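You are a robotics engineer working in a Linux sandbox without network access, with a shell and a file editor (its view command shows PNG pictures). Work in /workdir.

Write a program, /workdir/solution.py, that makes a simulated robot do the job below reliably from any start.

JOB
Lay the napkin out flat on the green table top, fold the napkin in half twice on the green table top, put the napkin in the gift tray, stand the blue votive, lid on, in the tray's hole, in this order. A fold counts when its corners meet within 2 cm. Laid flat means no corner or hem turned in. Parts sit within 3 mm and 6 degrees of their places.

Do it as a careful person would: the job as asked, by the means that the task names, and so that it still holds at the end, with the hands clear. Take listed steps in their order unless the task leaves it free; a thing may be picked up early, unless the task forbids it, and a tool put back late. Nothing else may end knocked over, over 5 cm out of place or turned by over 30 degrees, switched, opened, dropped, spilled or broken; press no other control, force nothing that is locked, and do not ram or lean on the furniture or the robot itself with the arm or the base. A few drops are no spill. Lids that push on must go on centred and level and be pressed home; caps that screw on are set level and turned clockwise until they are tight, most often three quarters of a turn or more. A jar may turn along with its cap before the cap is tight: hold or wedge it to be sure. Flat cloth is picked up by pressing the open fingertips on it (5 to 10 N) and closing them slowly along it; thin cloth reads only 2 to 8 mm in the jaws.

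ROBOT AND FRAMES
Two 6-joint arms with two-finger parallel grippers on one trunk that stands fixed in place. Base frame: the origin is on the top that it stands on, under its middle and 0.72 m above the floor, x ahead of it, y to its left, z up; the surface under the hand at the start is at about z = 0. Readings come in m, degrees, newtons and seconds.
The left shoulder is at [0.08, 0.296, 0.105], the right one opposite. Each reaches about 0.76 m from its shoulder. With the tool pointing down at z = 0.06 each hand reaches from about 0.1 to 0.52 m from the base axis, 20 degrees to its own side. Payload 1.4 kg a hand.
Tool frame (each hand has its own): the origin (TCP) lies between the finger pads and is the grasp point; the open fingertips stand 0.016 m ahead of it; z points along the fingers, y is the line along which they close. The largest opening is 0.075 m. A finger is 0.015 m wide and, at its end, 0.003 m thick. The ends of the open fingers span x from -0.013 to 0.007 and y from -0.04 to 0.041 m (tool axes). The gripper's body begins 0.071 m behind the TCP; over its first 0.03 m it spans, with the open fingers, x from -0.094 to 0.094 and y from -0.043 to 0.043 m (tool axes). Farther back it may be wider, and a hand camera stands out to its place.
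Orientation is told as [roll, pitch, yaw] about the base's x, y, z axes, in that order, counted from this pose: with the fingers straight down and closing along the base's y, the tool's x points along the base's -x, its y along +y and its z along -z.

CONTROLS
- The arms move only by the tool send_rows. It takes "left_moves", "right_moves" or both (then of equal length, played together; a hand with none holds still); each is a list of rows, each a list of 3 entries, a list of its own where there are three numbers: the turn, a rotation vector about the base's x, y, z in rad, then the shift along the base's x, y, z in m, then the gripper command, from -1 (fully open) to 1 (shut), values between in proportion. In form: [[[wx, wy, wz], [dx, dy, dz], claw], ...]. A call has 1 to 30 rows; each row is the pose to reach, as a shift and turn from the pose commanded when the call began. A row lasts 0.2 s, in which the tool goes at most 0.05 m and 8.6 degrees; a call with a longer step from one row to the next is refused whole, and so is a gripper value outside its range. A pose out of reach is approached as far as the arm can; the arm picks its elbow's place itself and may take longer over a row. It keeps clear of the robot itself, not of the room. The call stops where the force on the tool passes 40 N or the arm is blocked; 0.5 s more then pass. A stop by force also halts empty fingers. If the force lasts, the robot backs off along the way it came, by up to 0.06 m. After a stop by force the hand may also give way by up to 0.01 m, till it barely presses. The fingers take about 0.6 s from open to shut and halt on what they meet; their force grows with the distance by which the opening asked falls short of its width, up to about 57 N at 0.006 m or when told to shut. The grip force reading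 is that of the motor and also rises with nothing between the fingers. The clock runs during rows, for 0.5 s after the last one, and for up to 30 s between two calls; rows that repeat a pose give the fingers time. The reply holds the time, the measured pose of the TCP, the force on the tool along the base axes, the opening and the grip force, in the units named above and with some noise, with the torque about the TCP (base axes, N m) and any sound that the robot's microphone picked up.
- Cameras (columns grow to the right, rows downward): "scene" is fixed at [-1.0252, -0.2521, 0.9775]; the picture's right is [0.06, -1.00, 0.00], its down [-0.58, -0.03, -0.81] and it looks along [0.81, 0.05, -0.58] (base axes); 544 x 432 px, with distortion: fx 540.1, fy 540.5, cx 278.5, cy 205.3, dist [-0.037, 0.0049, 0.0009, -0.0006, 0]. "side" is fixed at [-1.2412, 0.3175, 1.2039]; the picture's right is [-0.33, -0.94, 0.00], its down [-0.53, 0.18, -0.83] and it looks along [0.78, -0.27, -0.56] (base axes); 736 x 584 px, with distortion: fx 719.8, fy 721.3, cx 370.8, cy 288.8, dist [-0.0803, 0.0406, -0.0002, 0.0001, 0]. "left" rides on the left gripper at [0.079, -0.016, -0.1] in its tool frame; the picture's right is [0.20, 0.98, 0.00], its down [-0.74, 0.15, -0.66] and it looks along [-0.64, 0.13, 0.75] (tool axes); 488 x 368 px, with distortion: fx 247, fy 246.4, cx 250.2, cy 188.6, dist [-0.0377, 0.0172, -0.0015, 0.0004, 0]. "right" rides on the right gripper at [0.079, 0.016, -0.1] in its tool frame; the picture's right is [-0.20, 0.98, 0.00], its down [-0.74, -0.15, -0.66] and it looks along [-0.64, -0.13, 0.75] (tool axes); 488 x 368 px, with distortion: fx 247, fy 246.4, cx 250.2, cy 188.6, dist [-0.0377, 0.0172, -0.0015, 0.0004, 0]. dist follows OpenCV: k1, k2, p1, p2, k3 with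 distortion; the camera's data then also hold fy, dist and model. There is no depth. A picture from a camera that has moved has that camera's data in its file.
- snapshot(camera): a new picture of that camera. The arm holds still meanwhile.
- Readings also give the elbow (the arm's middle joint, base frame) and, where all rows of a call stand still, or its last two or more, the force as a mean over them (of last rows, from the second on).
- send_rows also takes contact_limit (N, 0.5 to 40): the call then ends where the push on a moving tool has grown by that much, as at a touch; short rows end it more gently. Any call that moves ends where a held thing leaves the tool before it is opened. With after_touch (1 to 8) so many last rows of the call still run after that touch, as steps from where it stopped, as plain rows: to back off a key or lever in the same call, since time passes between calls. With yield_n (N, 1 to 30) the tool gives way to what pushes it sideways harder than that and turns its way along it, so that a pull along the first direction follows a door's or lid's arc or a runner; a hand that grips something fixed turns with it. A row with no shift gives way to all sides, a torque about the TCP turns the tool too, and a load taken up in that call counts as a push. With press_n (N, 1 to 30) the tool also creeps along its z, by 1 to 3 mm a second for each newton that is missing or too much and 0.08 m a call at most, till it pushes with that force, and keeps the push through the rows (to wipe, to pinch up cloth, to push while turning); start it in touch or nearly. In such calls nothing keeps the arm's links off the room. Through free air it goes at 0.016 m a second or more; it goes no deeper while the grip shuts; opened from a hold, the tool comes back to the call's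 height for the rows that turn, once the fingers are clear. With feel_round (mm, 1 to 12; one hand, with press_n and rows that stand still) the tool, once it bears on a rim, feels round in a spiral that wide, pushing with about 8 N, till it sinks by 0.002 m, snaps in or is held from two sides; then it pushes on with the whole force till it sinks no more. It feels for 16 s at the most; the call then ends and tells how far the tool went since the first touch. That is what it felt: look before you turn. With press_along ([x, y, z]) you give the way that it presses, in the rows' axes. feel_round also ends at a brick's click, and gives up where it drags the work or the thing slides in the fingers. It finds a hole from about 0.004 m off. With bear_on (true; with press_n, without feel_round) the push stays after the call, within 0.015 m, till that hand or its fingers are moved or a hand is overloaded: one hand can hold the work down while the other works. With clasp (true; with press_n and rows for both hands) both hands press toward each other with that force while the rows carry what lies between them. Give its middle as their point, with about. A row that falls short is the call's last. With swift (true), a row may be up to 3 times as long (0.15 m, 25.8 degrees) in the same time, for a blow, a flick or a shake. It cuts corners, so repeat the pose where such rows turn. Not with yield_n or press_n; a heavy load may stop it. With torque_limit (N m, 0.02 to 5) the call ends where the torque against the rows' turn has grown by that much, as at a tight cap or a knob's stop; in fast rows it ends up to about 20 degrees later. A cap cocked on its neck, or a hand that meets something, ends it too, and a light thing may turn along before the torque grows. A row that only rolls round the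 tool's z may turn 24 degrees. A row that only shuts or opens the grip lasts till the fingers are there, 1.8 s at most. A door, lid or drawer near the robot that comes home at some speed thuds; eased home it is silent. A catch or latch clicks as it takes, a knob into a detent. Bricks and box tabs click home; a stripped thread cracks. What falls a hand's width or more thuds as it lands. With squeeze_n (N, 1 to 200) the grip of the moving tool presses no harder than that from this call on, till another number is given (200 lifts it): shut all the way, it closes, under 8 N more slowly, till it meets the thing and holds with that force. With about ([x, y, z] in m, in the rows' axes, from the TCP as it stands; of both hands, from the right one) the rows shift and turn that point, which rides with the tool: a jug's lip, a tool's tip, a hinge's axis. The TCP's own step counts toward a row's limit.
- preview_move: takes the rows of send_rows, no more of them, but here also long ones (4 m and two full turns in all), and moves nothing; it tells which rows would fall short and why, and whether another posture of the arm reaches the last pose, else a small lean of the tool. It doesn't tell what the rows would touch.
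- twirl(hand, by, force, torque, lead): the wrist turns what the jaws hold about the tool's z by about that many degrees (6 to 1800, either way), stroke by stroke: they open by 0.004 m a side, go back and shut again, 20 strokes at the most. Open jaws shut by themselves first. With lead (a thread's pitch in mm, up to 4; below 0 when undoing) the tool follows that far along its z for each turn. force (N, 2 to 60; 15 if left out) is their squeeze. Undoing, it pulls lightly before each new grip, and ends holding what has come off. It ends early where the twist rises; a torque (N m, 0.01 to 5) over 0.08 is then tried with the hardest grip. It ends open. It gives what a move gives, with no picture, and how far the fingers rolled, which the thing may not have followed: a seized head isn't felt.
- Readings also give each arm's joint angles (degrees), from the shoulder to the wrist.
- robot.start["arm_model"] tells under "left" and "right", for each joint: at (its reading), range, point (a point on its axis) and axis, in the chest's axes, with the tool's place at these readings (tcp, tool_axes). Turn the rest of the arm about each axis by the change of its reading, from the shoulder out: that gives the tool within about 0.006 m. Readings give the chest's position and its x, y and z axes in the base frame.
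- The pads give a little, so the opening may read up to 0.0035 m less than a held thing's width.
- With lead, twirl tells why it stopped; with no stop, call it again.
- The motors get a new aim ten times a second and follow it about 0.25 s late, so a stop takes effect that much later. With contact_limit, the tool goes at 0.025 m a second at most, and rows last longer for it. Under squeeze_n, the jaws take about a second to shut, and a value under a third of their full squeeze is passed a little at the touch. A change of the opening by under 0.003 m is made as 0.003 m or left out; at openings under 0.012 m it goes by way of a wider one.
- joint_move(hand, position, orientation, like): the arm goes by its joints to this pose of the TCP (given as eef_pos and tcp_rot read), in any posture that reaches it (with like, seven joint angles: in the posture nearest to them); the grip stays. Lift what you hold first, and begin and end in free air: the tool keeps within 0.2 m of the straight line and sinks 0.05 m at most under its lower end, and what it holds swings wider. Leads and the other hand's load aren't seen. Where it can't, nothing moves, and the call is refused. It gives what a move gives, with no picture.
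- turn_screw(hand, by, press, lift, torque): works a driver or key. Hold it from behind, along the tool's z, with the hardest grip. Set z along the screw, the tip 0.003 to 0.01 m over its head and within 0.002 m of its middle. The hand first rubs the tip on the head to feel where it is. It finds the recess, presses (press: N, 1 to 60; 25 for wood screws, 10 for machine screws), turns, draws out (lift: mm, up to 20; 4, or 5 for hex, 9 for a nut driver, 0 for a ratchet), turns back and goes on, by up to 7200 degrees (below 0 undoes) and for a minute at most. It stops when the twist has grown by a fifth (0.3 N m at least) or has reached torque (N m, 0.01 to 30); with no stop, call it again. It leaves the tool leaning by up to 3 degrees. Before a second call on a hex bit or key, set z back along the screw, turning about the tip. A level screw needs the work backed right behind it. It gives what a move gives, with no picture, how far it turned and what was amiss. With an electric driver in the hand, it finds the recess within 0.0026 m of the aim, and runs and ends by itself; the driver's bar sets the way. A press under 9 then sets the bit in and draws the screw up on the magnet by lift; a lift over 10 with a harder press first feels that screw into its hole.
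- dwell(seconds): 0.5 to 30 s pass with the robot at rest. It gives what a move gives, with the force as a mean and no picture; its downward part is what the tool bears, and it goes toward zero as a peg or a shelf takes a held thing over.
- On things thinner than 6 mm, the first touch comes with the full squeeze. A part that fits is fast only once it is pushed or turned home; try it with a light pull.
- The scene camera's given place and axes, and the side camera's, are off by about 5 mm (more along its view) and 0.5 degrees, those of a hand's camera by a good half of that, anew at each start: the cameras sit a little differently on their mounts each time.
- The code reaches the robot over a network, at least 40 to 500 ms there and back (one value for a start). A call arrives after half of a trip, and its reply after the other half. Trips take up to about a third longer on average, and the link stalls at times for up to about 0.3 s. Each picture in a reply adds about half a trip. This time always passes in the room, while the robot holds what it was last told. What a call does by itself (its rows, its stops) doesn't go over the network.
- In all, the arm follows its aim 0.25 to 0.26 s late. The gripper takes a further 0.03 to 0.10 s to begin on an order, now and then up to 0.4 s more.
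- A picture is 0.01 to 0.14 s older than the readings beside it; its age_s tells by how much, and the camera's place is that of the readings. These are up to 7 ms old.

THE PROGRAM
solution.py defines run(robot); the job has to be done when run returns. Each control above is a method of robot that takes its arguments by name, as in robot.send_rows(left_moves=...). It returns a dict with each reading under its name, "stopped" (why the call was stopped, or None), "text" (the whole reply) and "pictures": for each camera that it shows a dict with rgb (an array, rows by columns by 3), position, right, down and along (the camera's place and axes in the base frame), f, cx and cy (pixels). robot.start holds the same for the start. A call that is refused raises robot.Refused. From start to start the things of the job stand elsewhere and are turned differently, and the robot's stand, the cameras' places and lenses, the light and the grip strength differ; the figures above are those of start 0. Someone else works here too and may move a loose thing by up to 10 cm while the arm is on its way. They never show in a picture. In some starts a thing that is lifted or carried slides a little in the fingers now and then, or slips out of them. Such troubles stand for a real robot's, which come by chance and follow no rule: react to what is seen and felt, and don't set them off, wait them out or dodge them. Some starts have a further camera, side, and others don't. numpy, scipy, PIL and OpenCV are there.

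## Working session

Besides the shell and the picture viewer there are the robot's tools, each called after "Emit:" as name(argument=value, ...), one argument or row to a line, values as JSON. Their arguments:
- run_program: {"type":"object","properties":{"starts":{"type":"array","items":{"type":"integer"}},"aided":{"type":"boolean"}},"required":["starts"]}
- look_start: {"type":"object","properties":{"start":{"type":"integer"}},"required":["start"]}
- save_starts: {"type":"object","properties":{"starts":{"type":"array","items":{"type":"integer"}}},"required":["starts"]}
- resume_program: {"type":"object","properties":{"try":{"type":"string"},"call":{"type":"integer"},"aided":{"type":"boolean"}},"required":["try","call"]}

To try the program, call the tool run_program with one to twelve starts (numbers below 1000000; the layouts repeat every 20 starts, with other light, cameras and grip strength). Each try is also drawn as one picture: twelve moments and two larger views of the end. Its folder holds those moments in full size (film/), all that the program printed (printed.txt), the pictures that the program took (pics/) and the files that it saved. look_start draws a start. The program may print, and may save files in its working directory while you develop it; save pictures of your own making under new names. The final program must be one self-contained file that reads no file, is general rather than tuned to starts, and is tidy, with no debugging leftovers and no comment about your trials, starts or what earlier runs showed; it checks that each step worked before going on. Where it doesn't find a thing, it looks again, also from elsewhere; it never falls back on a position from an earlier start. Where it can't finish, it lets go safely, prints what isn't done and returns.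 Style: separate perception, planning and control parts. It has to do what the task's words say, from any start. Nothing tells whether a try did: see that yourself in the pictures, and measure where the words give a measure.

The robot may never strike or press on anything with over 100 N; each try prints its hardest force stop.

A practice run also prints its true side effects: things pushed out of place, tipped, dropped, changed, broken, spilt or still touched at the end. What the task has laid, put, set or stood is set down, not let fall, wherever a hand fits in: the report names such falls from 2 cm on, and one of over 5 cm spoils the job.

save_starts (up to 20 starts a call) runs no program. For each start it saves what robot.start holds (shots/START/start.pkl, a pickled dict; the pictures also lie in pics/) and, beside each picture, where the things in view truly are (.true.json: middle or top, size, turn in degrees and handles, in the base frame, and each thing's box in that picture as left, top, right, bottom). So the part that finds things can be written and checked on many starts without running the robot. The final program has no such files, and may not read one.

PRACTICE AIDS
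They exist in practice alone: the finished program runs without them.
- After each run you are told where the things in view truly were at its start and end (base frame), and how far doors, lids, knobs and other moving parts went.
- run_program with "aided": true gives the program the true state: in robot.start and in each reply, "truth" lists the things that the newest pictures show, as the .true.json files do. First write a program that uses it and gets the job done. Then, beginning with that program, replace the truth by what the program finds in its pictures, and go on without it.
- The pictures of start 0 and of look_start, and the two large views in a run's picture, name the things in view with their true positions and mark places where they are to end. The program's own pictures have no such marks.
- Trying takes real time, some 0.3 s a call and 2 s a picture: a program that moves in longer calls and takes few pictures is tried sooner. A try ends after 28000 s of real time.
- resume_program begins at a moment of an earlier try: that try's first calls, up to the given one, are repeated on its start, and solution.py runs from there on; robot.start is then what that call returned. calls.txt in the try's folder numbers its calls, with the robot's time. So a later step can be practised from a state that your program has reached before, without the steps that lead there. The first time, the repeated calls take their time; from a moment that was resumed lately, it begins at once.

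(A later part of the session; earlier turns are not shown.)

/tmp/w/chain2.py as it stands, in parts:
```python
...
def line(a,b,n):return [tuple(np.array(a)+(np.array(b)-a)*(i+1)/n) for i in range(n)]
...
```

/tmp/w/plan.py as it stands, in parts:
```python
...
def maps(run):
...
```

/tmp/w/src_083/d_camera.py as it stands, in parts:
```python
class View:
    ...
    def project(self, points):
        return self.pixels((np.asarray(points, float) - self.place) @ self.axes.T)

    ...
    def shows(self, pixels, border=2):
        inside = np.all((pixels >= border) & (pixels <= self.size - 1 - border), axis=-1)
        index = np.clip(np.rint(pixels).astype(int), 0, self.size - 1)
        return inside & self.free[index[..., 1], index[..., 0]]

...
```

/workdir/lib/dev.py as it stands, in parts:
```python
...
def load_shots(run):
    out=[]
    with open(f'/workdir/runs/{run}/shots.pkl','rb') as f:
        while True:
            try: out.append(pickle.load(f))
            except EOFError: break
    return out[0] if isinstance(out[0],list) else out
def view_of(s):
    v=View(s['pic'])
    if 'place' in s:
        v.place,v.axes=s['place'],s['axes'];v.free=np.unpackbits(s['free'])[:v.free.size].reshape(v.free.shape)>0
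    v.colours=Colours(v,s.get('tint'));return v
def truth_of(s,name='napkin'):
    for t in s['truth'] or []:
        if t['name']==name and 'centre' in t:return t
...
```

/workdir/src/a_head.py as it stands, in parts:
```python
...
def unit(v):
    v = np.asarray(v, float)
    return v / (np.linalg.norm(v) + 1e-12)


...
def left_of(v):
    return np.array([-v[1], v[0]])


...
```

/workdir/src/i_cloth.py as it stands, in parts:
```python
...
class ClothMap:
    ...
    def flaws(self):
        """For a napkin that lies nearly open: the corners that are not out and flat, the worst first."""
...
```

```bash
cd /workdir; cat src/m_hands.py src/c_motion.py
```

```text
class Hands:
    """What the hands do with cloth."""

    PINCH_PRESS, RELEASE_PRESS, SQUEEZE = 7.5, 3, 52
    THINNEST, TIGHT = 0.0004, 0.0045       # openings: with any cloth, and with all layers clamped

    def __init__(self, motion, eyes):
        self.motion, self.eyes = motion, eyes

    def park(self, hand, aside=0.12, roll=0.0):
        """Takes the hand out of the other one's way, to that far outside its own foot."""
        motion, arm = self.motion, self.motion.arms[hand]
        point = at_height(arm.chain.foot + [0.15, SIGN[hand] * aside], 0.15)
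        motion.travel({hand: arm.reach(point, arm.easy_axes(point, arm.facing(point) + roll)[None])[0][0]}, FULL_OPENING)

    def holds_cloth(self, *hands):
        return all(self.THINNEST < self.motion.reading(h, "opening") < 0.02 for h in hands)

    def through(self, stages, **options):
        """Takes both hands through the stages; returns whether they got there with the cloth."""
        stopped = self.motion.go({h: [stage[h] for stage in stages] for h in HANDS}, slack=0.06, **options)
        if stopped == "fell short":
            stopped = self.motion.go(stages[-1], slack=0.06)
        return not stopped and self.holds_cloth(*HANDS)

    def press(self, moves, force, speed=0.18, **options):
        """Sets the fingers on the table just below them and plays the moves, keeping up their push."""
        motion = self.motion
        paths = motion.plan(moves, speed, least_rows=3)[0]
        motion.play({h: [(motion.aimed_joints(h), motion.opening[h])] * 5 + path for h, path in paths.items()},
                    rest=1, press_n=force, press_along=[0, 0, -1], **options)

    def hover(self, pinches):
        """Brings the open hands above their pinches."""
        postures, neighbour = {}, None
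        for hand, pinch in pinches.items():
            arm = self.motion.arms[hand]
            q, reached = arm.reach(at_height(pinch.place, 0.004), pinch.axes[None])
            postures[hand], miss = arm.follow(at_height(pinch.place, 0.07), pinch.axes, q[0], neighbour)
            neighbour = arm.balls(postures[hand])
            if not reached[0] or miss > 0.02:
                return False
        return not self.motion.travel(postures, FULL_OPENING, floor=0.06)

    def look_again(self, hand, pinch, napkin):
        """Aims the pinch anew from close by. Returns whether the cloth is still where it was."""
        view = self.eyes.picture(hand)
        close = ClothView(view, pinch.place, 0.11, self.eyes.open_table)
        if pinch.stripes is not None:
            pinch.place = close.stripe_start(pinch.place, pinch.stripes)
        if pinch.corner:
            offsets = [c.point - pinch.corner.point for c in close.corners() if c.score > 0.6 * pinch.corner.score]
            offset = min(offsets, key=np.linalg.norm, default=np.ones(2))
            if np.linalg.norm(offset) < 0.012:
                pinch.place = pinch.place + offset
                return True
        return not (napkin and napkin.has_moved(view))

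    def come_down(self, pinches, napkin):
        """Brings the open fingers down onto the cloth, unless it no longer lies as the map shows it."""
        return self.hover(pinches) and all(self.look_again(h, p, napkin) for h, p in pinches.items()) and self.touch_down(pinches)

    def touch_down(self, pinches):
        motion = self.motion
        above = {h: Move(tip_over(p.place, 0.018, p.axes), p.axes, p.opening) for h, p in pinches.items()}
        return not (motion.go(above, speed=0.12, least_rows=2, rest=1) or
                    motion.go({h: motion.leading(h, tip_over(p.place, 0.006, p.axes), p.axes) for h, p in pinches.items()}, least_rows=2))

    def pinch(self, pinches, napkin=None, tries=3):
        """Pinches up the cloth; returns whether all the hands hold it. A hand that comes up empty tries again."""
        motion = self.motion
        down = self.come_down(pinches, napkin)
        for tries_left in reversed(range(tries)):
            if not down:
                break
            self.press({h: [Move(motion.aim(h)[0] + at_height(p.gather, 0.0) * share, opening=p.opening * (1 - share))
                            for share in (0.5, 1.0)] for h, p in pinches.items()}, self.PINCH_PRESS, squeeze_n=self.SQUEEZE)
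            pinches = {h: p.bolder() for h, p in pinches.items() if not self.holds_cloth(h)}
            if not pinches:
                return True
            if tries_left:
                motion.go({h: Move(motion.aim(h)[0] + UP * 0.018, opening=0.02) for h in pinches}, least_rows=3)
                down = self.touch_down(pinches)
        return False

    def unpinch(self, pinches, wider=0.014):
        """Undoes pinches on the table, the fingers wiping the cloth back to where they took it from."""
        motion = self.motion
        moves = {}
        for hand, pinch in pinches.items():
            start, wipe = motion.aim(hand)[0], at_height(pinch.gather, 0.0) * (1 + wider / pinch.opening)
            moves[hand] = [Move(motion.arms[hand].off_foot(start - wipe * share), opening=(pinch.opening + wider) * share)
                           for share in (0.4, 0.7, 1.0)]
        self.press(moves, self.RELEASE_PRESS)

    def put_down(self, pinches):
        """Lowers whatever the hands hold to the table and lets go."""
        motion = self.motion
        shut = {h: p for h, p in pinches.items() if motion.opening[h] < 0.02}
        aims = {h: motion.aim(h) for h in shut}
        if any(point[2] > 0.02 for point, _ in aims.values()):
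            middle = np.mean([point for point, _ in aims.values()], axis=0)
            shift = np.array([np.clip(middle[0] - middle[2], 0.14, 0.28) - middle[0], 0.0])
            motion.go({h: Move.easy(motion.arms[h], at_height(point[:2] + shift, 0.012), yaw_of(axes)) for h, (point, axes) in aims.items()},
                      slack=0.06)
            motion.go({h: Move(opening=Hold.OPENING) for h in shut}, least_rows=3)
        elif shut:
            self.unpinch(shut, wider=0.004)

    def draw_out(self, hand):
        """Hangs the cloth from the one hand that holds it, draws it across the middle of the table and lets go."""
        motion, (point, axes) = self.motion, self.motion.aim(hand)
        way = [at_height(point, max(point[2], 0.12))]
        way += [[0.22, SIGN[hand] * y, z] for y, z in ((-0.14, 0.4), (0.0, 0.2), (0.13, 0.04), (0.17, 0.012))]
        if motion.go({hand: [Move.easy(motion.arms[hand], place, yaw_of(axes)) for place in way]}, speed=0.22, slack=0.06):
            return False
        return not motion.go({hand: Move(opening=Hold.OPENING)}, least_rows=3)

    def streak(self, hand, pinch, napkin):
        """Draws the cloth out from one pinch."""
        self.park(OTHER[hand])
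        done = self.pinch({hand: pinch}, napkin) and self.draw_out(hand)
        self.put_down({hand: pinch})
        return done

    def spread(self, spread, napkin):
        """Hangs the cloth from two pinches, draws it taut and lays it down. If a hand loses it, the other draws it out."""
        if self.pinch(spread.carry.take, napkin):
            hang = Hang(spread, self.motion.arms, {h: self.motion.aim(h) for h in HANDS})
            if self.hang_up(hang) and self.lay_down(hang):
                self.unpinch(hang.releases())
                return True
            for hand in HANDS:
                if self.holds_cloth(hand) and not self.holds_cloth(OTHER[hand]) and self.motion.aim(hand)[0][2] > 0.06:
                    self.park(OTHER[hand])
                    self.draw_out(hand)
        self.put_down(spread.carry.take)
        return False

    def comb(self, comb, napkin):
        motion, hand = self.motion, comb.hand
        self.park(OTHER[hand])
        if not self.pinch({hand: comb.pinch}, napkin, tries=2) or motion.go({hand: comb.sweep(motion.aim(hand)[0])}, speed=0.05):
            return self.put_down({hand: comb.pinch})
        self.press({hand: comb.wipe(motion.aim(hand)[0])}, self.RELEASE_PRESS, speed=0.07)

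    def gap(self):
        return float(np.linalg.norm((self.motion.tip("left")[0] - self.motion.tip("right")[0])[:2]))

    def hang_up(self, hang):
        """Lifts the cloth and draws it taut; returns whether it hangs so."""
        if not self.through(hang.lift(), speed=0.2):
            return False
        self.through([hang.stretched()], contact_limit=7)
        hang.gap = np.clip(self.gap() - 0.003, hang.gap, hang.widest)
        return self.holds_cloth(*HANDS)

    def lay_down(self, hang):
        """Shakes the cloth out, lets it come to rest and lays it down."""
        stages, speeds = zip(*hang.lay())
        return (self.through(hang.shake() + [hang.ready()], speed=[0.5] * 6 + [0.15], rest=5)
                and self.through(stages, speed=speeds))

    def pinch_in_turn(self, fold, napkin):
        """For pinches too close for two upright hands: the right hand goes first and stays tilted out of the way."""
        motion, tilted = self.motion, Abreast(fold.centre, fold.line, 0.0, -2, 42, fold.inward).axes("right")
        self.park("left", aside=-0.02, roll=-1.6)
        if not self.pinch({"right": fold.pinches["right"]}, napkin, tries=1):
            return False
        place = motion.aim("right")[0]
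        if motion.reading("right", "opening") > self.TIGHT:        # a flat-topped loop props the jaws open; tilted loosely, it collapses
            motion.go({"right": [Move(at_height(place, 0.006), opening=0.013), Move(at_height(place, 0.011), tilted)]}, least_rows=2)
            motion.go({"right": Move(opening=0.0)}, least_rows=2)
        else:
            motion.go({"right": [Move(at_height(place, 0.007)), Move(at_height(place, 0.014), tilted)]})
        return self.holds_cloth("right") and self.pinch({"left": fold.pinches["left"]}, tries=1)

    def fold(self, fold, napkin):
        """Makes the fold; returns whether the cloth was held till it lay on the table."""
        motion = self.motion
        if self.pinch_in_turn(fold, napkin) if fold.inward else self.pinch(fold.pinches, napkin, tries=1):
            lift, lay = ([{h: stage.move(h, fold.gap) for h in HANDS} for stage in stages] for stages in (fold.lift, fold.lay))
            if self.through(lift, speed=0.13, rest=2) and self.through(lay, speed=fold.FLICK_SPEEDS):
                back = at_height(-heading(fold.trail), 0.0)
                motion.go({h: Move(motion.aim(h)[0] + 0.012 * back, opening=0.025) for h in HANDS}, least_rows=4)
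                motion.go({h: [Move(motion.aim(h)[0] + 0.025 * back + UP * z) for z in (0.003, 0.06)] for h in HANDS}, speed=0.1)
                return True
        self.put_down(fold.pinches)
        return False

    def slide(self, hand, delivery, napkin):
        """Draws the folded napkin along the table under the fingertips."""
        if self.come_down({hand: delivery.slide}, napkin):
            end = delivery.slide_end
            self.press({hand: Move(at_height(end.point, self.motion.aim(hand)[0][2]), end.axes)}, self.RELEASE_PRESS, speed=0.07)

    def deliver(self, hand, delivery, napkin, tray, find_tray):
        """Draws the folded napkin into the tray, which `find_tray` finds again on the way."""
        motion = self.motion
        if self.pinch({hand: delivery.pinch}, napkin) and not motion.go({hand: delivery.approach(tray)}, speed=0.15, rest=1):
            tray = find_tray()
            if self.holds_cloth(hand) and not motion.go({hand: delivery.entry(tray)}, speed=0.15):
                turned = yaw_of(motion.aim(hand)[1]) - delivery.yaw
                gather = turn(UP * turned)[:2, :2] @ delivery.pinch.gather
                self.unpinch({hand: Pinch(motion.aim(hand)[0], None, delivery.OPENING, gather)}, wider=0.004)
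                return True
        self.put_down({hand: delivery.pinch})
        return False
class Move:
    """A goal for one hand: fingertip place, tool axes and opening; what is left out stays."""

    def __init__(self, point=None, axes=None, opening=None):
        self.point = None if point is None else np.asarray(point, float)
        self.axes, self.opening = axes, opening

    @classmethod
    def easy(cls, arm, point, yaw):
        """A move to the point with a yaw as near to that one as the wrist allows."""
        point = np.array(point, float)
        facing = arm.facing(point)
        return cls(point, arm.easy_axes(point, facing + np.clip(wrap(yaw - facing), -1.9, 1.9)))


class Motion:
    """Turns goals into rows, sends them and keeps track of what is commanded."""

    ROW_SHIFT, ROW_TURN, CALL_ROWS = 0.046, np.radians(8.2), 30
    SWIFT = 0.25        # above this speed, rows are three times as long

    def __init__(self, robot, model):
        self.robot = robot
        self.reply = robot.start
        chest = np.array(robot.start["chest position"])
        self.arms = {h: Arm(model[h], chest) for h in HANDS}
        self.commanded = {h: self.read_joints(h) for h in HANDS}
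        self.opening = {h: FULL_OPENING for h in HANDS}

    def reading(self, hand, name):
        return np.array(self.reply[f"{hand}_{name}"], float)

    def read_joints(self, hand):
        """The joint readings, refined by the TCP's reading, which has the finer steps."""
        chain = self.arms[hand].chain
        q = np.radians(self.reading(hand, "joint angles")[JOINTS])
        position, _, points, spins, _ = chain.state(q)
        J = np.cross(spins, position - points).T
        return q + J.T @ np.linalg.solve(J @ J.T + 0.005 * np.eye(3), self.reading(hand, "eef_pos") - position)

    def joints(self, hand):
        return self.read_joints(hand) + self.arms[hand].offset

    def aimed_joints(self, hand):
        return self.commanded[hand] + self.arms[hand].offset

    def tip(self, hand):
        return self.arms[hand].tip(self.joints(hand))

    def aim(self, hand):
        return self.arms[hand].tip(self.aimed_joints(hand))

    def balls(self, hand):
        return self.arms[hand].balls(self.aimed_joints(hand))

    def plan(self, goals, speed=0.18, least_rows=1, start=None):
        """Rows (true joint angles, opening) for each hand along straight legs through its goals,
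        and the worst miss on the way. The speed may be given for each leg."""
        goals = {h: g if isinstance(g, list) else [g] for h, g in goals.items()}
        latest = {h: self.aimed_joints(h) for h in HANDS} | (start or {})
        paths = {h: [(latest[h], self.opening[h])] for h in goals}
        wanted = {h: self.arms[h].tip(latest[h]) for h in goals}
        worst = 0.0
        for leg, pace in enumerate(np.broadcast_to(speed, max(len(g) for g in goals.values()))):
            legs, count, stride = {}, least_rows, 3 if pace > self.SWIFT else 1
            for hand, moves in goals.items():
                move = moves[leg] if leg < len(moves) else Move()
                point, axes = wanted[hand]
                end = (point if move.point is None else move.point, axes if move.axes is None else move.axes)
                axes_at, angle = self._swing(self.arms[hand], point, axes, *end)
                opening = paths[hand][-1][1]
                legs[hand] = (point, end[0], axes_at, opening, opening if move.opening is None else move.opening)
                count = max(count, np.linalg.norm(end[0] - point) / (0.2 * pace), 1.05 * angle / (stride * self.ROW_TURN))
                wanted[hand] = end
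            count, steps = int(np.ceil(count - 1e-6)), 2 * stride - 1       # long rows are solved in several steps
            for step in range(1, count * steps + 1):
                row, share = {}, step / (count * steps)
                for hand, (a, b, axes_at, open_a, open_b) in legs.items():
                    neighbour = self.arms[OTHER[hand]].balls(latest[OTHER[hand]])
                    latest[hand], miss = self.arms[hand].follow(a + (b - a) * share, axes_at(share), latest[hand], neighbour)
                    row[hand] = (latest[hand], open_a + (open_b - open_a) * share)
                    worst = max(worst, miss)
                if step % steps == 0:
                    self._append(paths, row, stride)
        return {h: p[1:] for h, p in paths.items()}, worst

    @staticmethod
    def _swing(arm, start, start_axes, end, end_axes):
        """The tool's axes along a leg, turning the way that the wrist's roll allows, and the angle."""
        def split(point, axes):
            tilt = unit(np.cross(-UP, axes[:, 2])) * np.arccos(np.clip(-axes[2, 2], -1, 1))
            facing = arm.facing(point)
            return tilt, facing + wrap(yaw_of(axes) - facing)
        (tilt_a, yaw_a), (tilt_b, yaw_b) = split(start, start_axes), split(end, end_axes)

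        def axes_at(share):
            return turn(tilt_a + (tilt_b - tilt_a) * share) @ tool_axes(yaw_a + (yaw_b - yaw_a) * share)
        return axes_at, float(np.hypot(np.linalg.norm(tilt_b - tilt_a), yaw_b - yaw_a))

    def _append(self, paths, row, stride=1):
        """Adds a row, in as many parts as the limits on one step ask for."""
        for parts in range(1, 200):
            shares = np.linspace(0, 1, parts + 1)
            steps = {h: np.array([paths[h][-1][0] + (q - paths[h][-1][0]) * s for s in shares]) for h, (q, _) in row.items()}
            poses = [self.arms[h].read_pose(steps[h]) for h in row]
            if all(np.linalg.norm(np.diff(p, axis=0), axis=1).max() <= stride * self.ROW_SHIFT
                   and np.linalg.norm(turn_vector(r[1:] @ np.swapaxes(r[:-1], 1, 2)), axis=1).max() <= stride * self.ROW_TURN
                   for p, r in poses):
                break
        for hand, (_, opening) in row.items():
            before = paths[hand][-1][1]
            paths[hand] += list(zip(steps[hand][1:], before + (opening - before) * shares[1:]))

    def play(self, paths, rest=0, slack=0.018, **options):
        """Sends the rows; returns why they were stopped, or None. The tools may end `slack` off their aims."""
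        paths = {h: p + [p[-1]] * rest for h, p in paths.items()}
        for first in range(0, len(next(iter(paths.values()))), self.CALL_ROWS):
            rows, part = {}, {h: p[first:first + self.CALL_ROWS] for h, p in paths.items()}
            for hand, path in part.items():
                arm = self.arms[hand]
                p0, r0 = arm.chain.pose(self.commanded[hand])
                poses = [(*arm.read_pose(q), opening) for q, opening in path]
                rows[f"{hand}_moves"] = [[turn_vector(r @ r0.T).tolist(), (p - p0).tolist(), claw_for(opening)]
                                         for p, r, opening in poses]
            self.reply = self.robot.send_rows(**rows, **options)
            stopped = self.reply["stopped"]
            for hand, path in part.items():
                self.commanded[hand] = path[-1][0] - self.arms[hand].offset
                self.opening[hand] = path[-1][1]
                if "press_n" not in options and not stopped and self._astray(hand) > slack:
                    stopped = "fell short"
                if self.reply["stopped"] or "out of reach" in self.reply["text"]:
                    self.commanded[hand] = self.read_joints(hand)
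                elif "press_n" in options:
                    self._keep_height(hand)
            if stopped:
                return stopped
        return None

    def _keep_height(self, hand):
        """A press leaves the command at the height where the tool has come to bear."""
        arm, (point, axes) = self.arms[hand], self.aim(hand)
        q = arm.follow(at_height(point, self.tip(hand)[0][2]), axes, self.aimed_joints(hand), None)[0]
        self.commanded[hand] = q - arm.offset

    def _astray(self, hand):
        (point, axes), (aim, aim_axes) = self.tip(hand), self.aim(hand)
        return max(np.linalg.norm(point - aim), 0.18 * np.linalg.norm(turn_vector(axes @ aim_axes.T)))

    def leading(self, hand, point, axes):
        """A move that brings the hand there although its soft joints lag as they do now."""
        (tip, tip_axes), (aim, aim_axes) = self.tip(hand), self.aim(hand)
        return Move(point + at_height(aim - tip, 0.0), aim_axes @ tip_axes.T @ axes)

    def go(self, goals, speed=0.18, least_rows=1, **options):
        """Moves the fingertips along straight legs."""
        paths, miss = self.plan(goals, speed, least_rows)
        if np.max(speed) > self.SWIFT:
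            options["swift"] = True
        return "out of reach" if miss > options.get("slack", 0.015) else self.play(paths, **options)

    def travel(self, postures, opening=None, floor=0.085):
        """Moves hands through free air to postures, by a new way if they are held up. Returns why they did not get there."""
        for berths in ((0.035, 0.012), (0.05, 0.035, 0.012)):
            stopped = self._travel(postures, opening, floor, berths)
            self.commanded.update({h: self.read_joints(h) for h in postures if self._astray(h) > 0.006})
            if stopped != "fell short":
                break
        return stopped

    def _travel(self, postures, opening, floor, berths):
        """The hands rise first if they are low, and move at the same time where that is safe."""
        low = {h: self.arms[h].off_foot(self.aim(h)[0]) for h in postures if self.aim(h)[0][2] < floor}
        rises = {h: [Move(point + UP * 0.008), Move(at_height(point, floor + 0.01))] for h, point in low.items()}
        rises = rises and self.plan(rises, speed=0.22)[0]
        latest = {h: rises[h][-1][0] if h in rises else self.aimed_joints(h) for h in HANDS}
        for berth, order in itertools.product(berths, itertools.permutations(postures)):
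            paths = self._in_turn(order, dict(latest), postures, opening, floor, berth)
            if paths:
                break
        else:
            return "no way"
        if len(paths) == 2:
            (first, lead), (second, follow) = paths.items()
            for delay in range(0, len(lead) + 2, 2):
                paths = self._padded({first: lead, second: follow[:1] * delay + follow})
                q, others = (np.array([row[0] for row in paths[h]]) for h in (first, second))
                room = self.arms[first].room_beside(q, self.arms[second].balls(others))
                if room.min() > min(room[0], room[-1], berth) - 0.003:
                    break
        count = len(next(iter(rises.values()), []))
        return self.play({h: rises.get(h, path[:1] * count) + path[1:] for h, path in paths.items()}, rest=1)

    def _in_turn(self, order, latest, postures, opening, floor, berth):
        """The rows by which the hands reach their postures one after the other; None if there is no way."""
        paths = {h: [(latest[h], self.opening[h])] for h in order}
        for hand in order:
            neighbour = self.arms[OTHER[hand]].balls(latest[OTHER[hand]])
            route = self.arms[hand].route(latest[hand], postures[hand], neighbour, floor, berth)
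            if route is None:
                return None
            for via in route:
                self._append(paths, {hand: (via, self.opening[hand] if opening is None else opening)})
            latest[hand] = postures[hand]
        return paths

    @staticmethod
    def _padded(paths):
        count = max(len(path) for path in paths.values())
        return {h: path + path[-1:] * (count - len(path)) for h, path in paths.items()}
```

```bash
cd /workdir; cat lib/exp.py; sed -n 1,200p lib/x.py | grep -v '^$' | head -150; cat solution.py; cat lib/hv.py
```

```text
"""development wrappers: logging of every step"""
from dev import *
import dev
L,Rr=HANDS
class Spy:
    def __init__(s,rb): s.rb=rb;s.start=rb.start;s.Refused=rb.Refused;s.n=0
    def __getattr__(s,k):
        f=getattr(s.rb,k)
        def g(**o):
            r=f(**o);s.n+=1
            st=r.get('stopped');short=[l for l in r.get('text','').split('\n') if 'short' in l or 'keep' in l or 'sound' in l.lower()]
            if (st and 'contact_limit' not in o) or short: log('   !',k,r.get('clock'),(st or '')[:160],[x[:200] for x in short])
            return r
        return g
def wrapm(obj,name,after,before=None):
    f=getattr(obj,name)
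    def g(*a,**k):
        if before:before(*a,**k)
        r=f(*a,**k)
        if after:after(r,*a,**k)
        return r
    setattr(obj,name,g)
def mm(x):return (1000*np.asarray(x)).round().astype(int).tolist()
def spread_of(P): return round(1000*cdist(P[:,:2],P[:,:2]).max())
def fold_gaps(P):
    d=np.linalg.norm(P[:,:2]-np.roll(P,-1,0)[:,:2],axis=1);return mm(d[::2] if d[::2].sum()<d[1::2].sum() else d[1::2])
def setup(robot,resume=None):
    st=robot.start;spy=Spy(robot);m=Motion(spy,MODEL)
    if st['clock']>0:
        K=pickle.load(open(f'/workdir/runs/{resume}/calib.pkl','rb'))
        for h in HANDS:
            o=m.reply[h+'_opening'];m.opening[h]=0 if o<.012 else o
        e=DevEyes.__new__(DevEyes);e.motion=m;e.shots=[];e.tag='';e.truth=st.get('truth');e.tints,room,e.calibration=K
        e.cameras=e.calibration.cameras;e.room=Room(room.table_back,[a.chain.foot for a in m.arms.values()])
        for h,a in e.calibration.arms.items():m.arms[h].offset,m.arms[h].base,m.arms[h].room=a.offset,a.base,e.room
        e.calibration.arms=m.arms
    else: e=DevEyes(m,st)
    J=Job(m,e);H=J.hands;P=J.parts;n=[0];clock=lambda:f"t{m.reply['clock']:.0f} #{spy.n}";K={};J.K=K;J.clock=clock
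    def tr(r,c):
        for t in e.truth or []:
            if 'centre' in t:K[t['name'][-3:]]=t
    wrapm(e,'picture',tr)
    def pre(*a,**k): e.tag=f's{n[0]}';n[0]+=1
    def sv(M,*a,**k):
        pickle.dump((e.tints,e.room,e.calibration),open('calib.pkl','wb'));T=K.get('kin');cs=M.corners();out=[]
        for c in cs:
            t='-'
            if T:
                Q=np.array(T['own_corners']);G=c.eye+(Q-c.eye)*((c.eye[2]-.001)/(c.eye[2]-Q[:,2:]));d=np.linalg.norm(G[:,:2]-c.point,axis=1)
                if d.min()<.012:t=int(d.argmin())
            if c.score>.2 or t!='-':out.append(f"{c.score:.2f}{'W' if c.hem else 'O'}{c.hemmed_side}:{t}")
        box=M.quadrangle()
        log('SURVEY',e.tag,clock(),'views',len(M.views),'area %.2f'%(M.area/SIDE**2),mm(np.linalg.norm(box-np.roll(box,-1,0),axis=1)),T and T['lies_open'],*out)
        if T:Q=np.array(T['own_corners']);log('    true',mm(Q),mm(np.linalg.norm(Q-np.roll(Q,-1,0),axis=1)),spread_of(Q))
        e.tag='close'
    wrapm(J,'survey',sv,pre)
    def pl(r,ps,*a):
        for h,p in ps.items():log('   pinch',h[0],clock(),mm(p.place),'lean %.0f yaw %.0f'%(np.degrees(np.arcsin(p.axes[2,0])),np.degrees(yaw_of(p.axes))),'tip',mm(m.tip(h)[0]),m.reply[h+'_opening'],'tilt',tilt(h),'OK' if r else 'FAIL')
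    wrapm(H,'pinch',lambda r,ps,*a,**k:pl(r,ps))
    def tilt(h):return round(float(np.degrees(np.arcsin(m.tip(h)[1][2,1]))),1)
    def td(r,ps):
        for h,p in ps.items():log('   down',h[0],'miss',(1000*(m.tip(h)[0]-tip_over(p.place,.006,p.axes))).round(1).tolist(),'lead',mm(m.aim(h)[0]-tip_over(p.place,.006,p.axes))[:2],'tilt',tilt(h))
    wrapm(H,'touch_down',td)
    def la0(h,p,*a):p.was=p.place.copy()
    wrapm(H,'look_again',lambda r,h,p,*a:(r or log('   moved',h),p.stripes is None or log('   snap',h[0],(1000*(p.place-p.was)).round(1))),la0);wrapm(H,'hover',lambda r,ps:r or log('   no hover'))
    def sp(s,*a):
        log('SPREAD',''.join('C' if x.corner else 'p' for x in s.holds),'promise %.2f whole %d trail %.0f cost %.2f'%(s.promise,s.whole,s.lay.trail,s.carry.cost),
            [mm(x.point) for x in s.holds],'askew',[round(np.degrees(wrap(yaw_of(s.carry.take[h].axes)+np.pi/2-x.line,np.pi))) for h,x in zip(s.lay.hands,s.holds)])
    wrapm(H,'spread',lambda r,*a:r or log(' spread FAILED',clock()),sp)
    def top(r,stages,**k):
        if k.get('rest')==5 and J.diagnose:
            e.tag='hang'+str(n[0]-1);e.picture('scene');e.tag='close';T=K.get('kin');T and log('   hang',mm(T['own_corners']),'gap',mm(H.gap()),m.reply['left_opening'],m.reply['right_opening'])
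    J.diagnose=True;wrapm(H,'through',top)
    def pr(r,moves,force,**k):
        for h in moves:
            if 'squeeze_n' in k and not H.holds_cloth(h):
                log('   EMPTY',h,'tilt',tilt(h),mm(m.tip(h)[0]),m.reply[h+'_opening'],m.reply[h+'_force'])
                if J.diagnose:e.tag='empty';e.picture(h);e.tag='close'
    wrapm(H,'press',pr)
    wrapm(H,'streak',lambda r,*a:log(' streak done',r,clock()),lambda h,*a:log('STREAK',h))
    wrapm(H,'fold',lambda r,*a:log(' fold done',r,clock()),lambda *a:log('FOLD',clock()))
    wrapm(H,'deliver',lambda r,*a:log(' deliver done',r,clock()),lambda *a:log('DELIVER',clock()))
    wrapm(H,'through',lambda r,st,**k:r or 'contact_limit' in k or log('   through failed',m.reply['left_opening'],m.reply['right_opening'],mm(m.tip(L)[0]),mm(m.tip(Rr)[0])))
    def gl(r,goals,*a,**k):
        if r and 'contact_limit' not in k:log('   go:',r[:60],{h[0]:mm(m.aim(h)[0]) for h in goals})
        if k.get('contact_limit')==7:log('   stretch',bool(r),mm(m.tip(L)[0]-m.tip(Rr)[0]),m.reply['left_force'],m.reply['right_force'])
    wrapm(m,'go',gl);wrapm(m,'travel',lambda r,h,*a,**k:r and log('   travel:',list(h),r[:60]))
    def st(tag,r=None):log('  ',tag,clock(),r,'tip',mm(m.tip(Rr)[0]),m.reply['right_opening'],*[f"{k} {mm(K[k]['centre'])} {K[k]['tilt']}" for k in('lid','dle') if k in K])
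    wrapm(P,'search',lambda r,name,*a:st('found '+name,mm(r[0].place)),lambda name,*a:setattr(e,'tag','find'+name[0]))
    wrapm(P,'take',lambda r,*a:st('took',r and mm(r.place)),lambda *a:setattr(e,'tag','take'))
    wrapm(P,'carry',lambda r,*a:r or st('carry failed'))
    wrapm(P,'lower',lambda r,*a:st('lowered',(mm(r[0].place),None if r[1] is None else mm(r[1]))),lambda *a:setattr(e,'tag','lower'))
    wrapm(P,'seat',lambda r,h,held,place,*a:st('seated',(r,mm(P.height(h,held)-place[2]))),lambda *a:setattr(e,'tag','seat'))
    wrapm(P,'set_back',lambda r,*a:st('set back'))
    def dn(r,count):
        T=K.get('kin');Q=T and np.array(T['own_corners'])
        log('DONE',count,clock(),*([T['lies_open'],'gaps',fold_gaps(Q),'spread',spread_of(Q),mm(Q)] if T else []))
    wrapm(J,'done',dn)
    def pit(r,*a):
        T=K.get('kin');log(' in tray',r,clock(),*([spread_of(np.array(T['own_corners'])),mm(T['own_corners'])] if T else []))
    wrapm(J,'put_in_tray',pit)
    return J
"""helpers for single experiments"""
from exp import *
def nap(e,cam='scene'):
    e.picture(cam);T=e.nap();P=np.array(T['own_corners']);log('TRUTH',e.tag,e.motion.reply['clock'],T['lies_open'],(1000*P).round().astype(int).tolist());return P
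def drag(J,strokes,force=3,yaws=None):
    m,H=J.motion,J.hands
    for h,(a,b) in strokes.items():
        p=at_height(a,.05);arm=m.arms[h];ax=arm.easy_axes(p,arm.facing(p) if yaws is None else yaws[h])
        q,_=arm.follow(p+UP*.04,ax,arm.reach(p,ax[None])[0][0],m.balls(OTHER[h]));m.travel({h:q},0.0,floor=.06)
    m.go({h:Move(at_height(a,.014)) for h,(a,b) in strokes.items()},speed=.12)
    H.touch_down({h:a for h,(a,b) in strokes.items()})
    H.press({h:[Move(at_height(b,m.aim(h)[0][2]))] for h,(a,b) in strokes.items()},force)
    for h in strokes:say(m,h,'dragged')
    m.go({h:Move(m.aim(h)[0]+UP*.06) for h in strokes},speed=.12)
def view(J,tag,h,c,r):
    J.eyes.tag=tag;J.eyes.look({h:disc_points(c,r)});T=J.eyes.nap();P=np.array(T['own_corners']);log('TRUTH',tag,J.motion.reply['clock'],T['lies_open'],(1000*P).round().astype(int).tolist());return P
def grip_at(J,h,hold,yaw):
    g=Grips(J.motion.arms[h],hold,np.array([yaw]),None);return g.q[0]
def corner_hold(P,i,margin=.01):
    inw=unit(unit(P[(i+1)%4]-P[i])+unit(P[(i-1)%4]-P[i]));return Hold(P[i],bearing(inw),0,margin)
def shot(J,tag,*hs):
    J.eyes.tag=tag
    for h in hs:J.eyes.picture(h)
    T=J.eyes.nap();P=np.array(T['own_corners']);log('TRUTH',tag,J.motion.reply['clock'],T['lies_open'],(1000*P).round().astype(int).tolist());J.eyes.tag='close';return P
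def post(J,h,p,ax):
    q,ok=J.motion.arms[h].reach(at_height(p,.004),ax[None]);assert ok[0],(h,p);return q[0]
def iron(J,h,corner,inw,yaw,depth=.05,force=3):
    m,H=J.motion,J.hands;a=corner+depth*heading(inw);ax=tool_axes(yaw);q=post(J,h,a,ax)
    above,_=m.arms[h].follow(at_height(a,.08),ax,q,m.balls(OTHER[h]));m.travel({h:above},0.0,floor=.07)
    m.go({h:Move(at_height(a,.012),ax)},speed=.12);H.touch_down({h:a});z=m.aim(h)[0][2]
    H.press({h:[Move(at_height(a-s*.0375*heading(inw),z),opening=.075*s) for s in(.33,.66,1)]},force);say(m,h,'ironed')
    m.go({h:Move(m.aim(h)[0]+UP*.08)},speed=.15)
def mid_pinch(J,pts,axs,opening=.036,force=6):
    m,H=J.motion,J.hands
    for h in pts:
        q=post(J,h,pts[h],axs[h]);above,miss=m.arms[h].follow(at_height(pts[h],.08),axs[h],q,m.balls(OTHER[h]));m.travel({h:above},opening,floor=.07)
    m.go({h:Move(at_height(pts[h],.014),axs[h]) for h in pts},speed=.12)
    for h in pts:H.touch_down({h:pts[h]})
    H.press({h:[Move(opening=opening/2),Move(opening=0)] for h in pts},force)
    for h in pts:say(m,h,'pinched')
def both_views(J,tag,c=(.215,0),r=.16):
    J.eyes.tag=tag;J.eyes.look({h:np.array([[c[0]+a*r,c[1]+SIGN[h]*b*r,0] for a,b in[(-1,0),(-1,.5),(-1,1),(-.5,1),(0,1),(.5,1),(1,1),(1,.5),(1,0),(0,.3)]]) for h in HANDS})
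    T=J.eyes.nap();P=np.array(T['own_corners']);log('TRUTH',tag,J.motion.reply['clock'],T['lies_open'],(1000*P).round().astype(int).tolist(),(1000*np.linalg.norm(P-np.roll(P,1,0),axis=1)).round());J.eyes.tag='close';return P
def press(J,moves,force,settle=5,**o):
    m=J.motion;paths,_=m.plan(moves,least_rows=3)
    return m.play({h:[(m.aimed_joints(h),m.opening[h])]*settle+p for h,p in paths.items()},rest=1,press_n=force,press_along=[0,0,-1],**o)
def pinch2(J,starts,ends,axs,opening=.036,force=6,**o):
    m=J.motion;qs={}
    for h in starts:
        qs[h],_=m.arms[h].follow(at_height(starts[h],.07),axs[h],post(J,h,starts[h],axs[h]),None)
    m.travel(qs,opening,floor=.06)
    m.go({h:[Move(tip_over(starts[h],.02,axs[h]),axs[h]),Move(tip_over(starts[h],.006,axs[h]))] for h in starts},speed=.12,least_rows=2)
    for h in starts:say(m,h,'down')
    press(J,{h:[Move(m.aim(h)[0]+at_height(ends[h]-starts[h],0)*s,opening=opening*(1-s)) for s in(.5,1)] for h in starts},force,**o)
    for h in starts:say(m,h,'pinched')
def lean_axes(yaw,apart,toward):
    """lean `apart` about the closing axis, then lean toward"""
    return turn([toward[1],-toward[0],0.])@turn(yaw*UP)@TOOL_DOWN@turn([0,apart,0])
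def fold1(J,P,bias=.003):
    m=J.motion
    a,b=(P[1]+P[2])/2,(P[0]+P[3])/2;d=unit(a-b);line=bearing(d);near=heading(line+np.pi/2)
    pts={L:a-.018*d+bias*near,Rr:b+.018*d+bias*near};yaws={L:line-np.pi,Rr:line};AP=-.2
    pinch2(J,pts,pts,{h:lean_axes(yaws[h],AP,(0,0)) for h in HANDS})
    t={h:m.tip(h)[0] for h in HANDS};c0=(t[L]+t[Rr])[:2]/2;half=np.linalg.norm(t[L]-t[Rr])/2+.003
    def at(c,z,sw=0,lean=0):
        return {h:Move(at_height(c+SIGN[h]*half*heading(line+sw),z),lean_axes(yaws[h]+sw,AP,heading(line+sw-np.pi/2)*lean)) for h in HANDS}
    def thru(*st,**o):return m.go({h:[s[h] for s in st] for h in HANDS},**o)
    sw=R(90)-line;X=lambda x:np.array([x,0.])
    thru(at(c0,.1),at(X(.25),.165,sw,.3),at(X(.335),.16,sw,.6),speed=.15,rest=2);shot(J,'top',L)
    thru(at(X(.30),.125,sw,.6),at(X(.175),.025,sw,.3),at(X(.15),.012,sw,0),speed=.15)
    return half
def fold2(J,c,yaw=0,bias=.007,op=.06):
    m=J.motion;c=np.array(c)+[0,bias]
    pinch2(J,{Rr:c},{Rr:c},{Rr:tool_axes(yaw)},opening=op)
def tighten(J,hs):
    m=J.motion
    for _ in range(3):
        weak=[h for h in hs if m.reading(h,'gripper_force')<35]
        if not weak:break
        m.play({h:[(m.aimed_joints(h),o) for o in(.00375,0,0)] for h in weak})
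        for h in weak:say(m,h,'tightened')
def box_of(J,v,c):
    M=ClothMap(c,.25,J.eyes.open_table);M.add(v);b,f=M.rectangle();log('box',(1000*b).round().tolist(),round(f,2),(1000*np.linalg.norm(b-np.roll(b,1,0),axis=1)).round());return b
import os
def variant(name):
    n=0
    while True:
        try: os.makedirs(f'/workdir/data/var/{name}/{n}');log('VARIANT',n);return n
        except FileExistsError: n+=1
def pair_at(c,line,half,z,apart,tilt=0,yawoff=None):
    """hands on a line through c; left at the + end. tilt: fingers point to the right of the line"""
    out={}
    for h in HANDS:
        g=lambda v:v[h] if isinstance(v,dict) else v
        yaw=line-(np.pi if h==L else 0)+(g(yawoff) if yawoff else 0)
        out[h]=Move(at_height(np.asarray(c)+SIGN[h]*half*heading(line),z),lean_axes(yaw,-g(apart),heading(line-np.pi/2)*g(tilt)))
    return out
def thru(m,*st,**o):
    r=m.go({h:[s[h] for s in st] for h in HANDS},**o)
    if r:log('thru',r)
def report(m,tag,want=None):
    log(tag,'room %.3f'%m.arms[L].room_beside(m.aimed_joints(L),m.balls(Rr)),*[f"{h[0]} {m.aim(h)[0]} z{m.aim(h)[1][:,2]} q{np.degrees(m.aimed_joints(h)).round().astype(int)} dev{np.degrees(np.linalg.norm(turn_vector(want[h].axes@m.aim(h)[1].T))).round() if want else ''}" for h in HANDS])
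def at_pt(m,h,p,yaw,extra=(0,0)):
    """easy axes plus an extra lean"""
    p=np.array(p,float);ax=m.arms[h].easy_axes(p,yaw);return Move(p,turn([extra[1],-extra[0],0.])@ax)
def unpinch(J,shifts,opening=.05,force=3):
    m=J.motion
    press(J,{h:[Move(m.aim(h)[0]+at_height(d,0)*opening/2*s,opening=opening*s) for s in(.4,.7,1)] for h,d in shifts.items()},force)
    m.go({h:Move(m.aim(h)[0]+UP*.05) for h in shifts},speed=.15)
def tight2(J,h,fake=False):
    m=J.motion
    for k in range(3):
        if fake or m.reading(h,'opening')<.004:return True
        o=m.reading(h,'opening')+.003+.003*k
        m.go({h:[Move(m.aim(h)[0]+UP*.001,opening=o),Move(opening=0)]},least_rows=2);say(m,h,'tightened')
    return m.reading(h,'opening')<.004
def saved_map(J,run,tag):
    M=ClothMap([.2,0],.4,J.eyes.open_table)
    for s in load_shots(run):
        if s['tag']==tag and s['cam']!='scene':M.add(view_of(s))
    return M
def truth(J,tag,cam='scene'):
    J.eyes.tag=tag;J.eyes.picture(cam);T=J.eyes.nap();P=np.array(T['own_corners']);J.eyes.tag='close'
    log('  TRUTH',tag,J.clock(),T['lies_open'],mm(P),mm(np.linalg.norm(P-np.roll(P,-1,0),axis=1)),'tips',mm(J.motion.tip(L)[0]),mm(J.motion.tip(Rr)[0]));return P
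def comb_steps(J,c,M,tag):
    m,H,h=J.motion,J.hands,c.hand
    log('COMB',h,mm(c.flaw.vertex),mm(c.flaw.depth),'ear',mm(c.ear));H.park(OTHER[h])
    if not H.pinch({h:c.pinch},None,tries=2):return
    truth(J,tag+'p',h)
    for i,mv in enumerate(c.sweep(m.aim(h)[0])):m.go({h:mv},speed=.05);truth(J,tag+'s%d'%i,h)
    H.press({h:c.wipe(m.aim(h)[0])},H.RELEASE_PRESS,speed=.07);truth(J,tag+'w',h)
import sys; sys.path.insert(0,'/workdir/lib')
from x import *
def run(robot):
    J=setup(robot,'083_start134');M=saved_map(J,'083_start134','s3');F=M.flaws()
    for i in (1,0):comb_steps(J,Comb(F[i],J.motion.arms),M,'c%d'%i)
    J.survey(disc_points([.22,-.02],.2))
import sys; sys.path.insert(0,'/workdir/lib')
from dev import *
# usage: hv.py cols scale run[:tagprefix] ...   crops of hand pictures round the fingertips
cols,sc=int(sys.argv[1]),float(sys.argv[2]);ims=[]
for a in sys.argv[3:]:
    r,_,sel=a.partition(':')
    for s in load_shots(r):
        if s['cam'] in HANDS and s['tag'].startswith(tuple(sel.split(','))):
            im=cv2.getRectSubPix(s['pic']['rgb'],(220,170),(250.,190.));im=cv2.resize(im,None,fx=sc,fy=sc,interpolation=cv2.INTER_CUBIC)
            T=truth_of(s);v=view_of(s)
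            for i,p in enumerate(T['own_corners'] if T else []):
                u=((v.project(np.array(p))-[140.5,105.5])*sc)
                if np.all(np.abs(u)<2000):cv2.circle(im,tuple(u.astype(int).tolist()),2,(0,0,255),-1)
            cv2.putText(im,f"{r[9:]} {s['tag']} {s['cam'][0]} t{s['state']['clock']:.0f}",(3,12),0,.45,(255,255,0),1);ims.append(im)
ims+=[0*ims[0]]*(-len(ims)%cols);cv2.imwrite('/workdir/view/b.png',np.vstack([np.hstack(ims[i:i+cols]) for i in range(0,len(ims),cols)])[...,::-1])
```

```bash
cd /workdir; cat /tmp/w/driver.py; ls /tmp/w/*.py; cat /tmp/w/plan.py /tmp/w/plan3.py; cat lib/cv.py; cat runs/084*/log.txt | cut -c1-220 | head -40
```

```text
import sys; sys.path.insert(0,'/workdir/lib')
from x import *
import traceback
LIMIT=430
def run(robot):
    J=setup(robot);J.diagnose=False
    def late(*a,**k):
        if J.motion.reply['clock']>LIMIT:raise Unfinished('time')
    wrapm(J,'spread_out',None,late);fails=[0]
    def stuck(r,*a,**k):
        fails[0]=fails[0]+1 if r else 0
        if fails[0]>4:raise Unfinished('stuck')
    wrapm(J.motion,'travel',stuck)
    try: J.do()
    except Unfinished as e: log('UNFINISHED',e)
    except Exception: log(traceback.format_exc())
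    fails[0]=-9;J.clear_hands();log('END',J.steps_done,J.clock())
/tmp/w/chain.py
/tmp/w/chain2.py
/tmp/w/chk.py
/tmp/w/col.py
/tmp/w/driver.py
/tmp/w/dup.py
/tmp/w/e1.py
/tmp/w/e2.py
/tmp/w/e3.py
/tmp/w/e4.py
/tmp/w/f.py
/tmp/w/fit.py
/tmp/w/g.py
/tmp/w/gen.py
/tmp/w/lastn.py
/tmp/w/long.py
/tmp/w/mem.py
/tmp/w/next.py
/tmp/w/next2.py
/tmp/w/opt.py
/tmp/w/p1.py
/tmp/w/p2.py
/tmp/w/p3.py
/tmp/w/p4.py
/tmp/w/plan.py
/tmp/w/plan2.py
/tmp/w/plan3.py
/tmp/w/plan4.py
/tmp/w/prof.py
/tmp/w/q.py
/tmp/w/q1.py
/tmp/w/q2.py
/tmp/w/q3.py
/tmp/w/rep.py
/tmp/w/s2.py
/tmp/w/s3.py
/tmp/w/s4.py
/tmp/w/s5.py
/tmp/w/s6.py
/tmp/w/s7.py
/tmp/w/sc.py
/tmp/w/snap.py
/tmp/w/stuck.py
/tmp/w/sz.py
/tmp/w/sz2.py
/tmp/w/t.py
/tmp/w/t2.py
/tmp/w/t3.py
/tmp/w/t4.py
/tmp/w/tray.py
/tmp/w/tucks.py
/tmp/w/tucks2.py
/tmp/w/tucks3.py
/tmp/w/v1.py
/tmp/w/v2.py
/tmp/w/z.py
"""plans on saved surveys, played on the kinematic fake"""
import sys;sys.path.insert(0,'/workdir/lib')
import os;os.chdir('/tmp/w')
from x import *
from fake import *
from cview import FE
def fresh(n=0):
    F=Fake(n);J=setup(F);verbose(J.motion);J.eyes.calibration.fit=lambda:None;J.eyes.calibration.KEPT=999;J.eyes.room.table_back=.448
    for a in J.motion.arms.values():a.offset*=0;a.base*=0
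    J.hands.look_again=lambda *a:True;J.diagnose=False
    return J
def maps(run):
    S=load_shots(run);tags=[]
    for s in S:
        if s['tag'] not in tags and s['tag'][:1]=='s' and s['tag'][1:].isdigit():tags.append(s['tag'])
    for t in tags:
        M=ClothMap([.2,0],.4,FE.open_table)
        for s in S:
            if s['tag']==t and s['cam']!='scene':M.add(view_of(s))
        yield t,M
if __name__=='__main__':
    open('log.txt','w')
    for run in sys.argv[1:]:
        for t,M in maps(run):
            J=fresh();t0=time.time();sp=best_spread(M,J.motion.arms,[]);log('==',run,t,'area %.2f'%(M.area/SIDE**2),'plan %.1fs'%(time.time()-t0))
            if sp:J.hands.spread(sp,M)
            else:log('none')
    print(''.join(l for l in open('log.txt') if 'OK' not in l))
import sys;sys.path.insert(0,'/tmp/w')
from plan import *
open('log.txt','w')
for t,M in maps(sys.argv[1]):
    if M.area<.8*SIDE**2:continue
    for f in M.flaws():
        J=fresh();c=Comb(f,J.motion.arms);print(t,mm(f.vertex),mm(f.depth),'cost %.2f'%c.cost,end=' ')
        if np.isfinite(c.cost):J.hands.comb(c,M);print(c.hand,'lean %.0f off %.0f'%(np.degrees(np.arcsin(c.pinch.axes[2,0])),np.degrees(wrap(bearing(c.inward)-bearing(f.inward)))),J.clock())
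        else:print()
print(''.join(l for l in open('log.txt') if 'OK' not in l and 'down' not in l))
import sys; sys.path.insert(0,'/workdir/lib')
from dev import *
# usage: cv.py cols corner halfwidth run:tagprefix ...  crops round a true corner
cols,ci,w=int(sys.argv[1]),int(sys.argv[2]),int(sys.argv[3]);ims=[];n=400
for a in sys.argv[4:]:
    r,_,sel=a.partition(':')
    for s in load_shots(r):
        if s['cam'] in HANDS and s['tag'].startswith(sel):
            v=view_of(s);T=truth_of(s)
            if not T:continue
            c=v.project(np.array(T['own_corners'][ci]))
            if not(-20<c[0]<500 and -20<c[1]<390):continue
            im=cv2.resize(cv2.getRectSubPix(s['pic']['rgb'],(2*w,2*w),tuple(map(float,c))),(n,n),interpolation=cv2.INTER_CUBIC)
            for i,p in enumerate(T['own_corners']):
                u=(v.project(np.array(p))-c+w)*n/2/w
                if np.all(np.abs(u)<2000):q=tuple(u.astype(int).tolist());cv2.circle(im,q,2,(0,0,255),-1);cv2.putText(im,str(i),(q[0]+3,q[1]-3),0,.45,(0,0,255),1)
            cv2.putText(im,f"{r[:3]} {r[9:]} {s['tag']} {s['cam'][0]}",(3,12),0,.45,(255,255,0),1);ims.append(im)
ims+=[0*ims[0]]*(-len(ims)%cols);cv2.imwrite('/workdir/view/b.png',np.vstack([np.hstack(ims[i:i+cols]) for i in range(0,len(ims),cols)])[...,::-1])
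COMB right [54, -161] 16 ear 36
   down r miss [0.1, -0.5, -0.8] lead [-1, -1] tilt -0.0
   pinch r t164 #6 [95, -127] lean 0 yaw 129 tip [99, -129, 4] 0.0016 tilt 1.2 OK
  TRUTH c1p t164 #7 0.91 [[85, 132, 9], [110, -141, 0], [352, -199, 1], [356, 90, 23]] [274, 249, 290, 275] tips [215, 422, 149] [100, -128, 4]
  TRUTH c1s0 t167 #9 0.91 [[84, 132, 9], [107, -130, 5], [345, -203, 1], [354, 86, 23]] [263, 249, 290, 274] tips [215, 422, 149] [95, -127, 30]
  TRUTH c1s1 t169 #11 0.87 [[84, 132, 9], [116, -128, 1], [345, -203, 1], [354, 86, 23]] [262, 241, 290, 274] tips [215, 422, 149] [121, -107, 4]
  TRUTH c1w t174 #13 0.89 [[29, 89, 10], [61, -174, 1], [296, -241, 1], [302, 46, 23]] [265, 244, 288, 277] tips [215, 422, 149] [86, -136, 6]
COMB left [378, 114] 18 ear 40
   down l miss [-0.6, -0.7, 1.5] lead [1, -1] tilt 3.6
   EMPTY left tilt 3.7 [332, 65, 5] 0.0 [-4.6, 4.3, 8.2]
   down l miss [-0.2, 0.9, -2.9] lead [2, 1] tilt 3.0
   EMPTY left tilt 3.2 [330, 65, 5] 0.0 [-1.4, 3.6, 7.6]
   pinch l t200 #25 [335, 77] lean -38 yaw -49 tip [330, 65, 5] 0.0 tilt 3.2 FAIL
SURVEY s0 t211 #30 views 3 area 0.90 [281, 312, 342, 323] 0.89 0.95O1:2 0.68W1:0 0.42O0:- 0.29O0:- 0.12O1:0
    true [[29, 89, 10], [64, -173, 1], [296, -242, 1], [302, 46, 23]] [264, 242, 289, 277] 425
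```

```bash
cd /workdir; cat > /tmp/w/gal.py <<'EOF'
"""gallery of flaws: top views round the quadrangle's vertex"""
import sys;sys.path.insert(0,'/tmp/w')
from plan import *
ims=[];rows=[]
for run in sys.argv[1:]:
    S=load_shots(run);seen=[]
    for t,M in maps(run):
        if not(.84<M.area/SIDE**2<1.05 and M.squarish):continue
        sh=[s for s in S if s['tag']==t and s['cam']!='scene'];T=[truth_of(s) for s in sh if truth_of(s)]
        for f in M.flaws():
            a=np.linspace(-.015,.075,270);b=np.linspace(-.045,.045,270)
            G=f.vertex+a[::-1,None,None]*f.inward-b[None,:,None]*left_of(f.inward);G=np.dstack([G,np.full(G.shape[:2],.001)])
            best=max(sh,key=lambda s:view_of(s).shows(view_of(s).project(G[::20,::20])).mean()-np.linalg.norm(view_of(s).place[:2]-f.vertex))
            v=view_of(best);im=cv2.remap(best['pic']['rgb'],v.project(G).astype(np.float32),None,cv2.INTER_CUBIC)
            txt=f"{run[-3:]} {t} d{1000*f.depth:.0f}"
            if T:
                Q=np.array(T[0]['own_corners']);p=Q[np.argmin(np.linalg.norm(Q[:,:2]-f.vertex,axis=1))];d=p[:2]-f.vertex
                cv2.circle(im,(int((.045-d@left_of(f.inward))*3000),int((.075-d@f.inward)*3000)),3,(0,0,255),-1);txt+=f" z{1000*p[2]:.0f}"
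            e=unit(v.place[:2]-f.vertex);k=np.linalg.norm(v.place[:2]-f.vertex)/v.place[2]*30
            cv2.line(im,(235,235),(int(235-k*e@left_of(f.inward)),int(235-k*e@f.inward)),(255,255,255),1)
            cv2.putText(im,txt,(3,14),0,.5,(255,255,0),1);ims.append(im)
cols=8;ims=ims[:48];ims+=[0*ims[0]]*(-len(ims)%cols);cv2.imwrite('/workdir/view/b.png',cv2.resize(np.vstack([np.hstack(ims[i:i+cols]) for i in range(0,len(ims),cols)])[...,::-1],None,fx=.8,fy=.8,interpolation=cv2.INTER_AREA))
EOF
ls runs | grep 083; time python3 /tmp/w/gal.py 083_start{126,127,128,129,130,131,132,134}
```

```text
083_start126
083_start127
083_start128
083_start129
083_start130
083_start131
083_start132
083_start133
083_start134
083_start135
083_start136
083_start137
real	0m37.348s
user	0m37.135s
sys	0m0.683s
```

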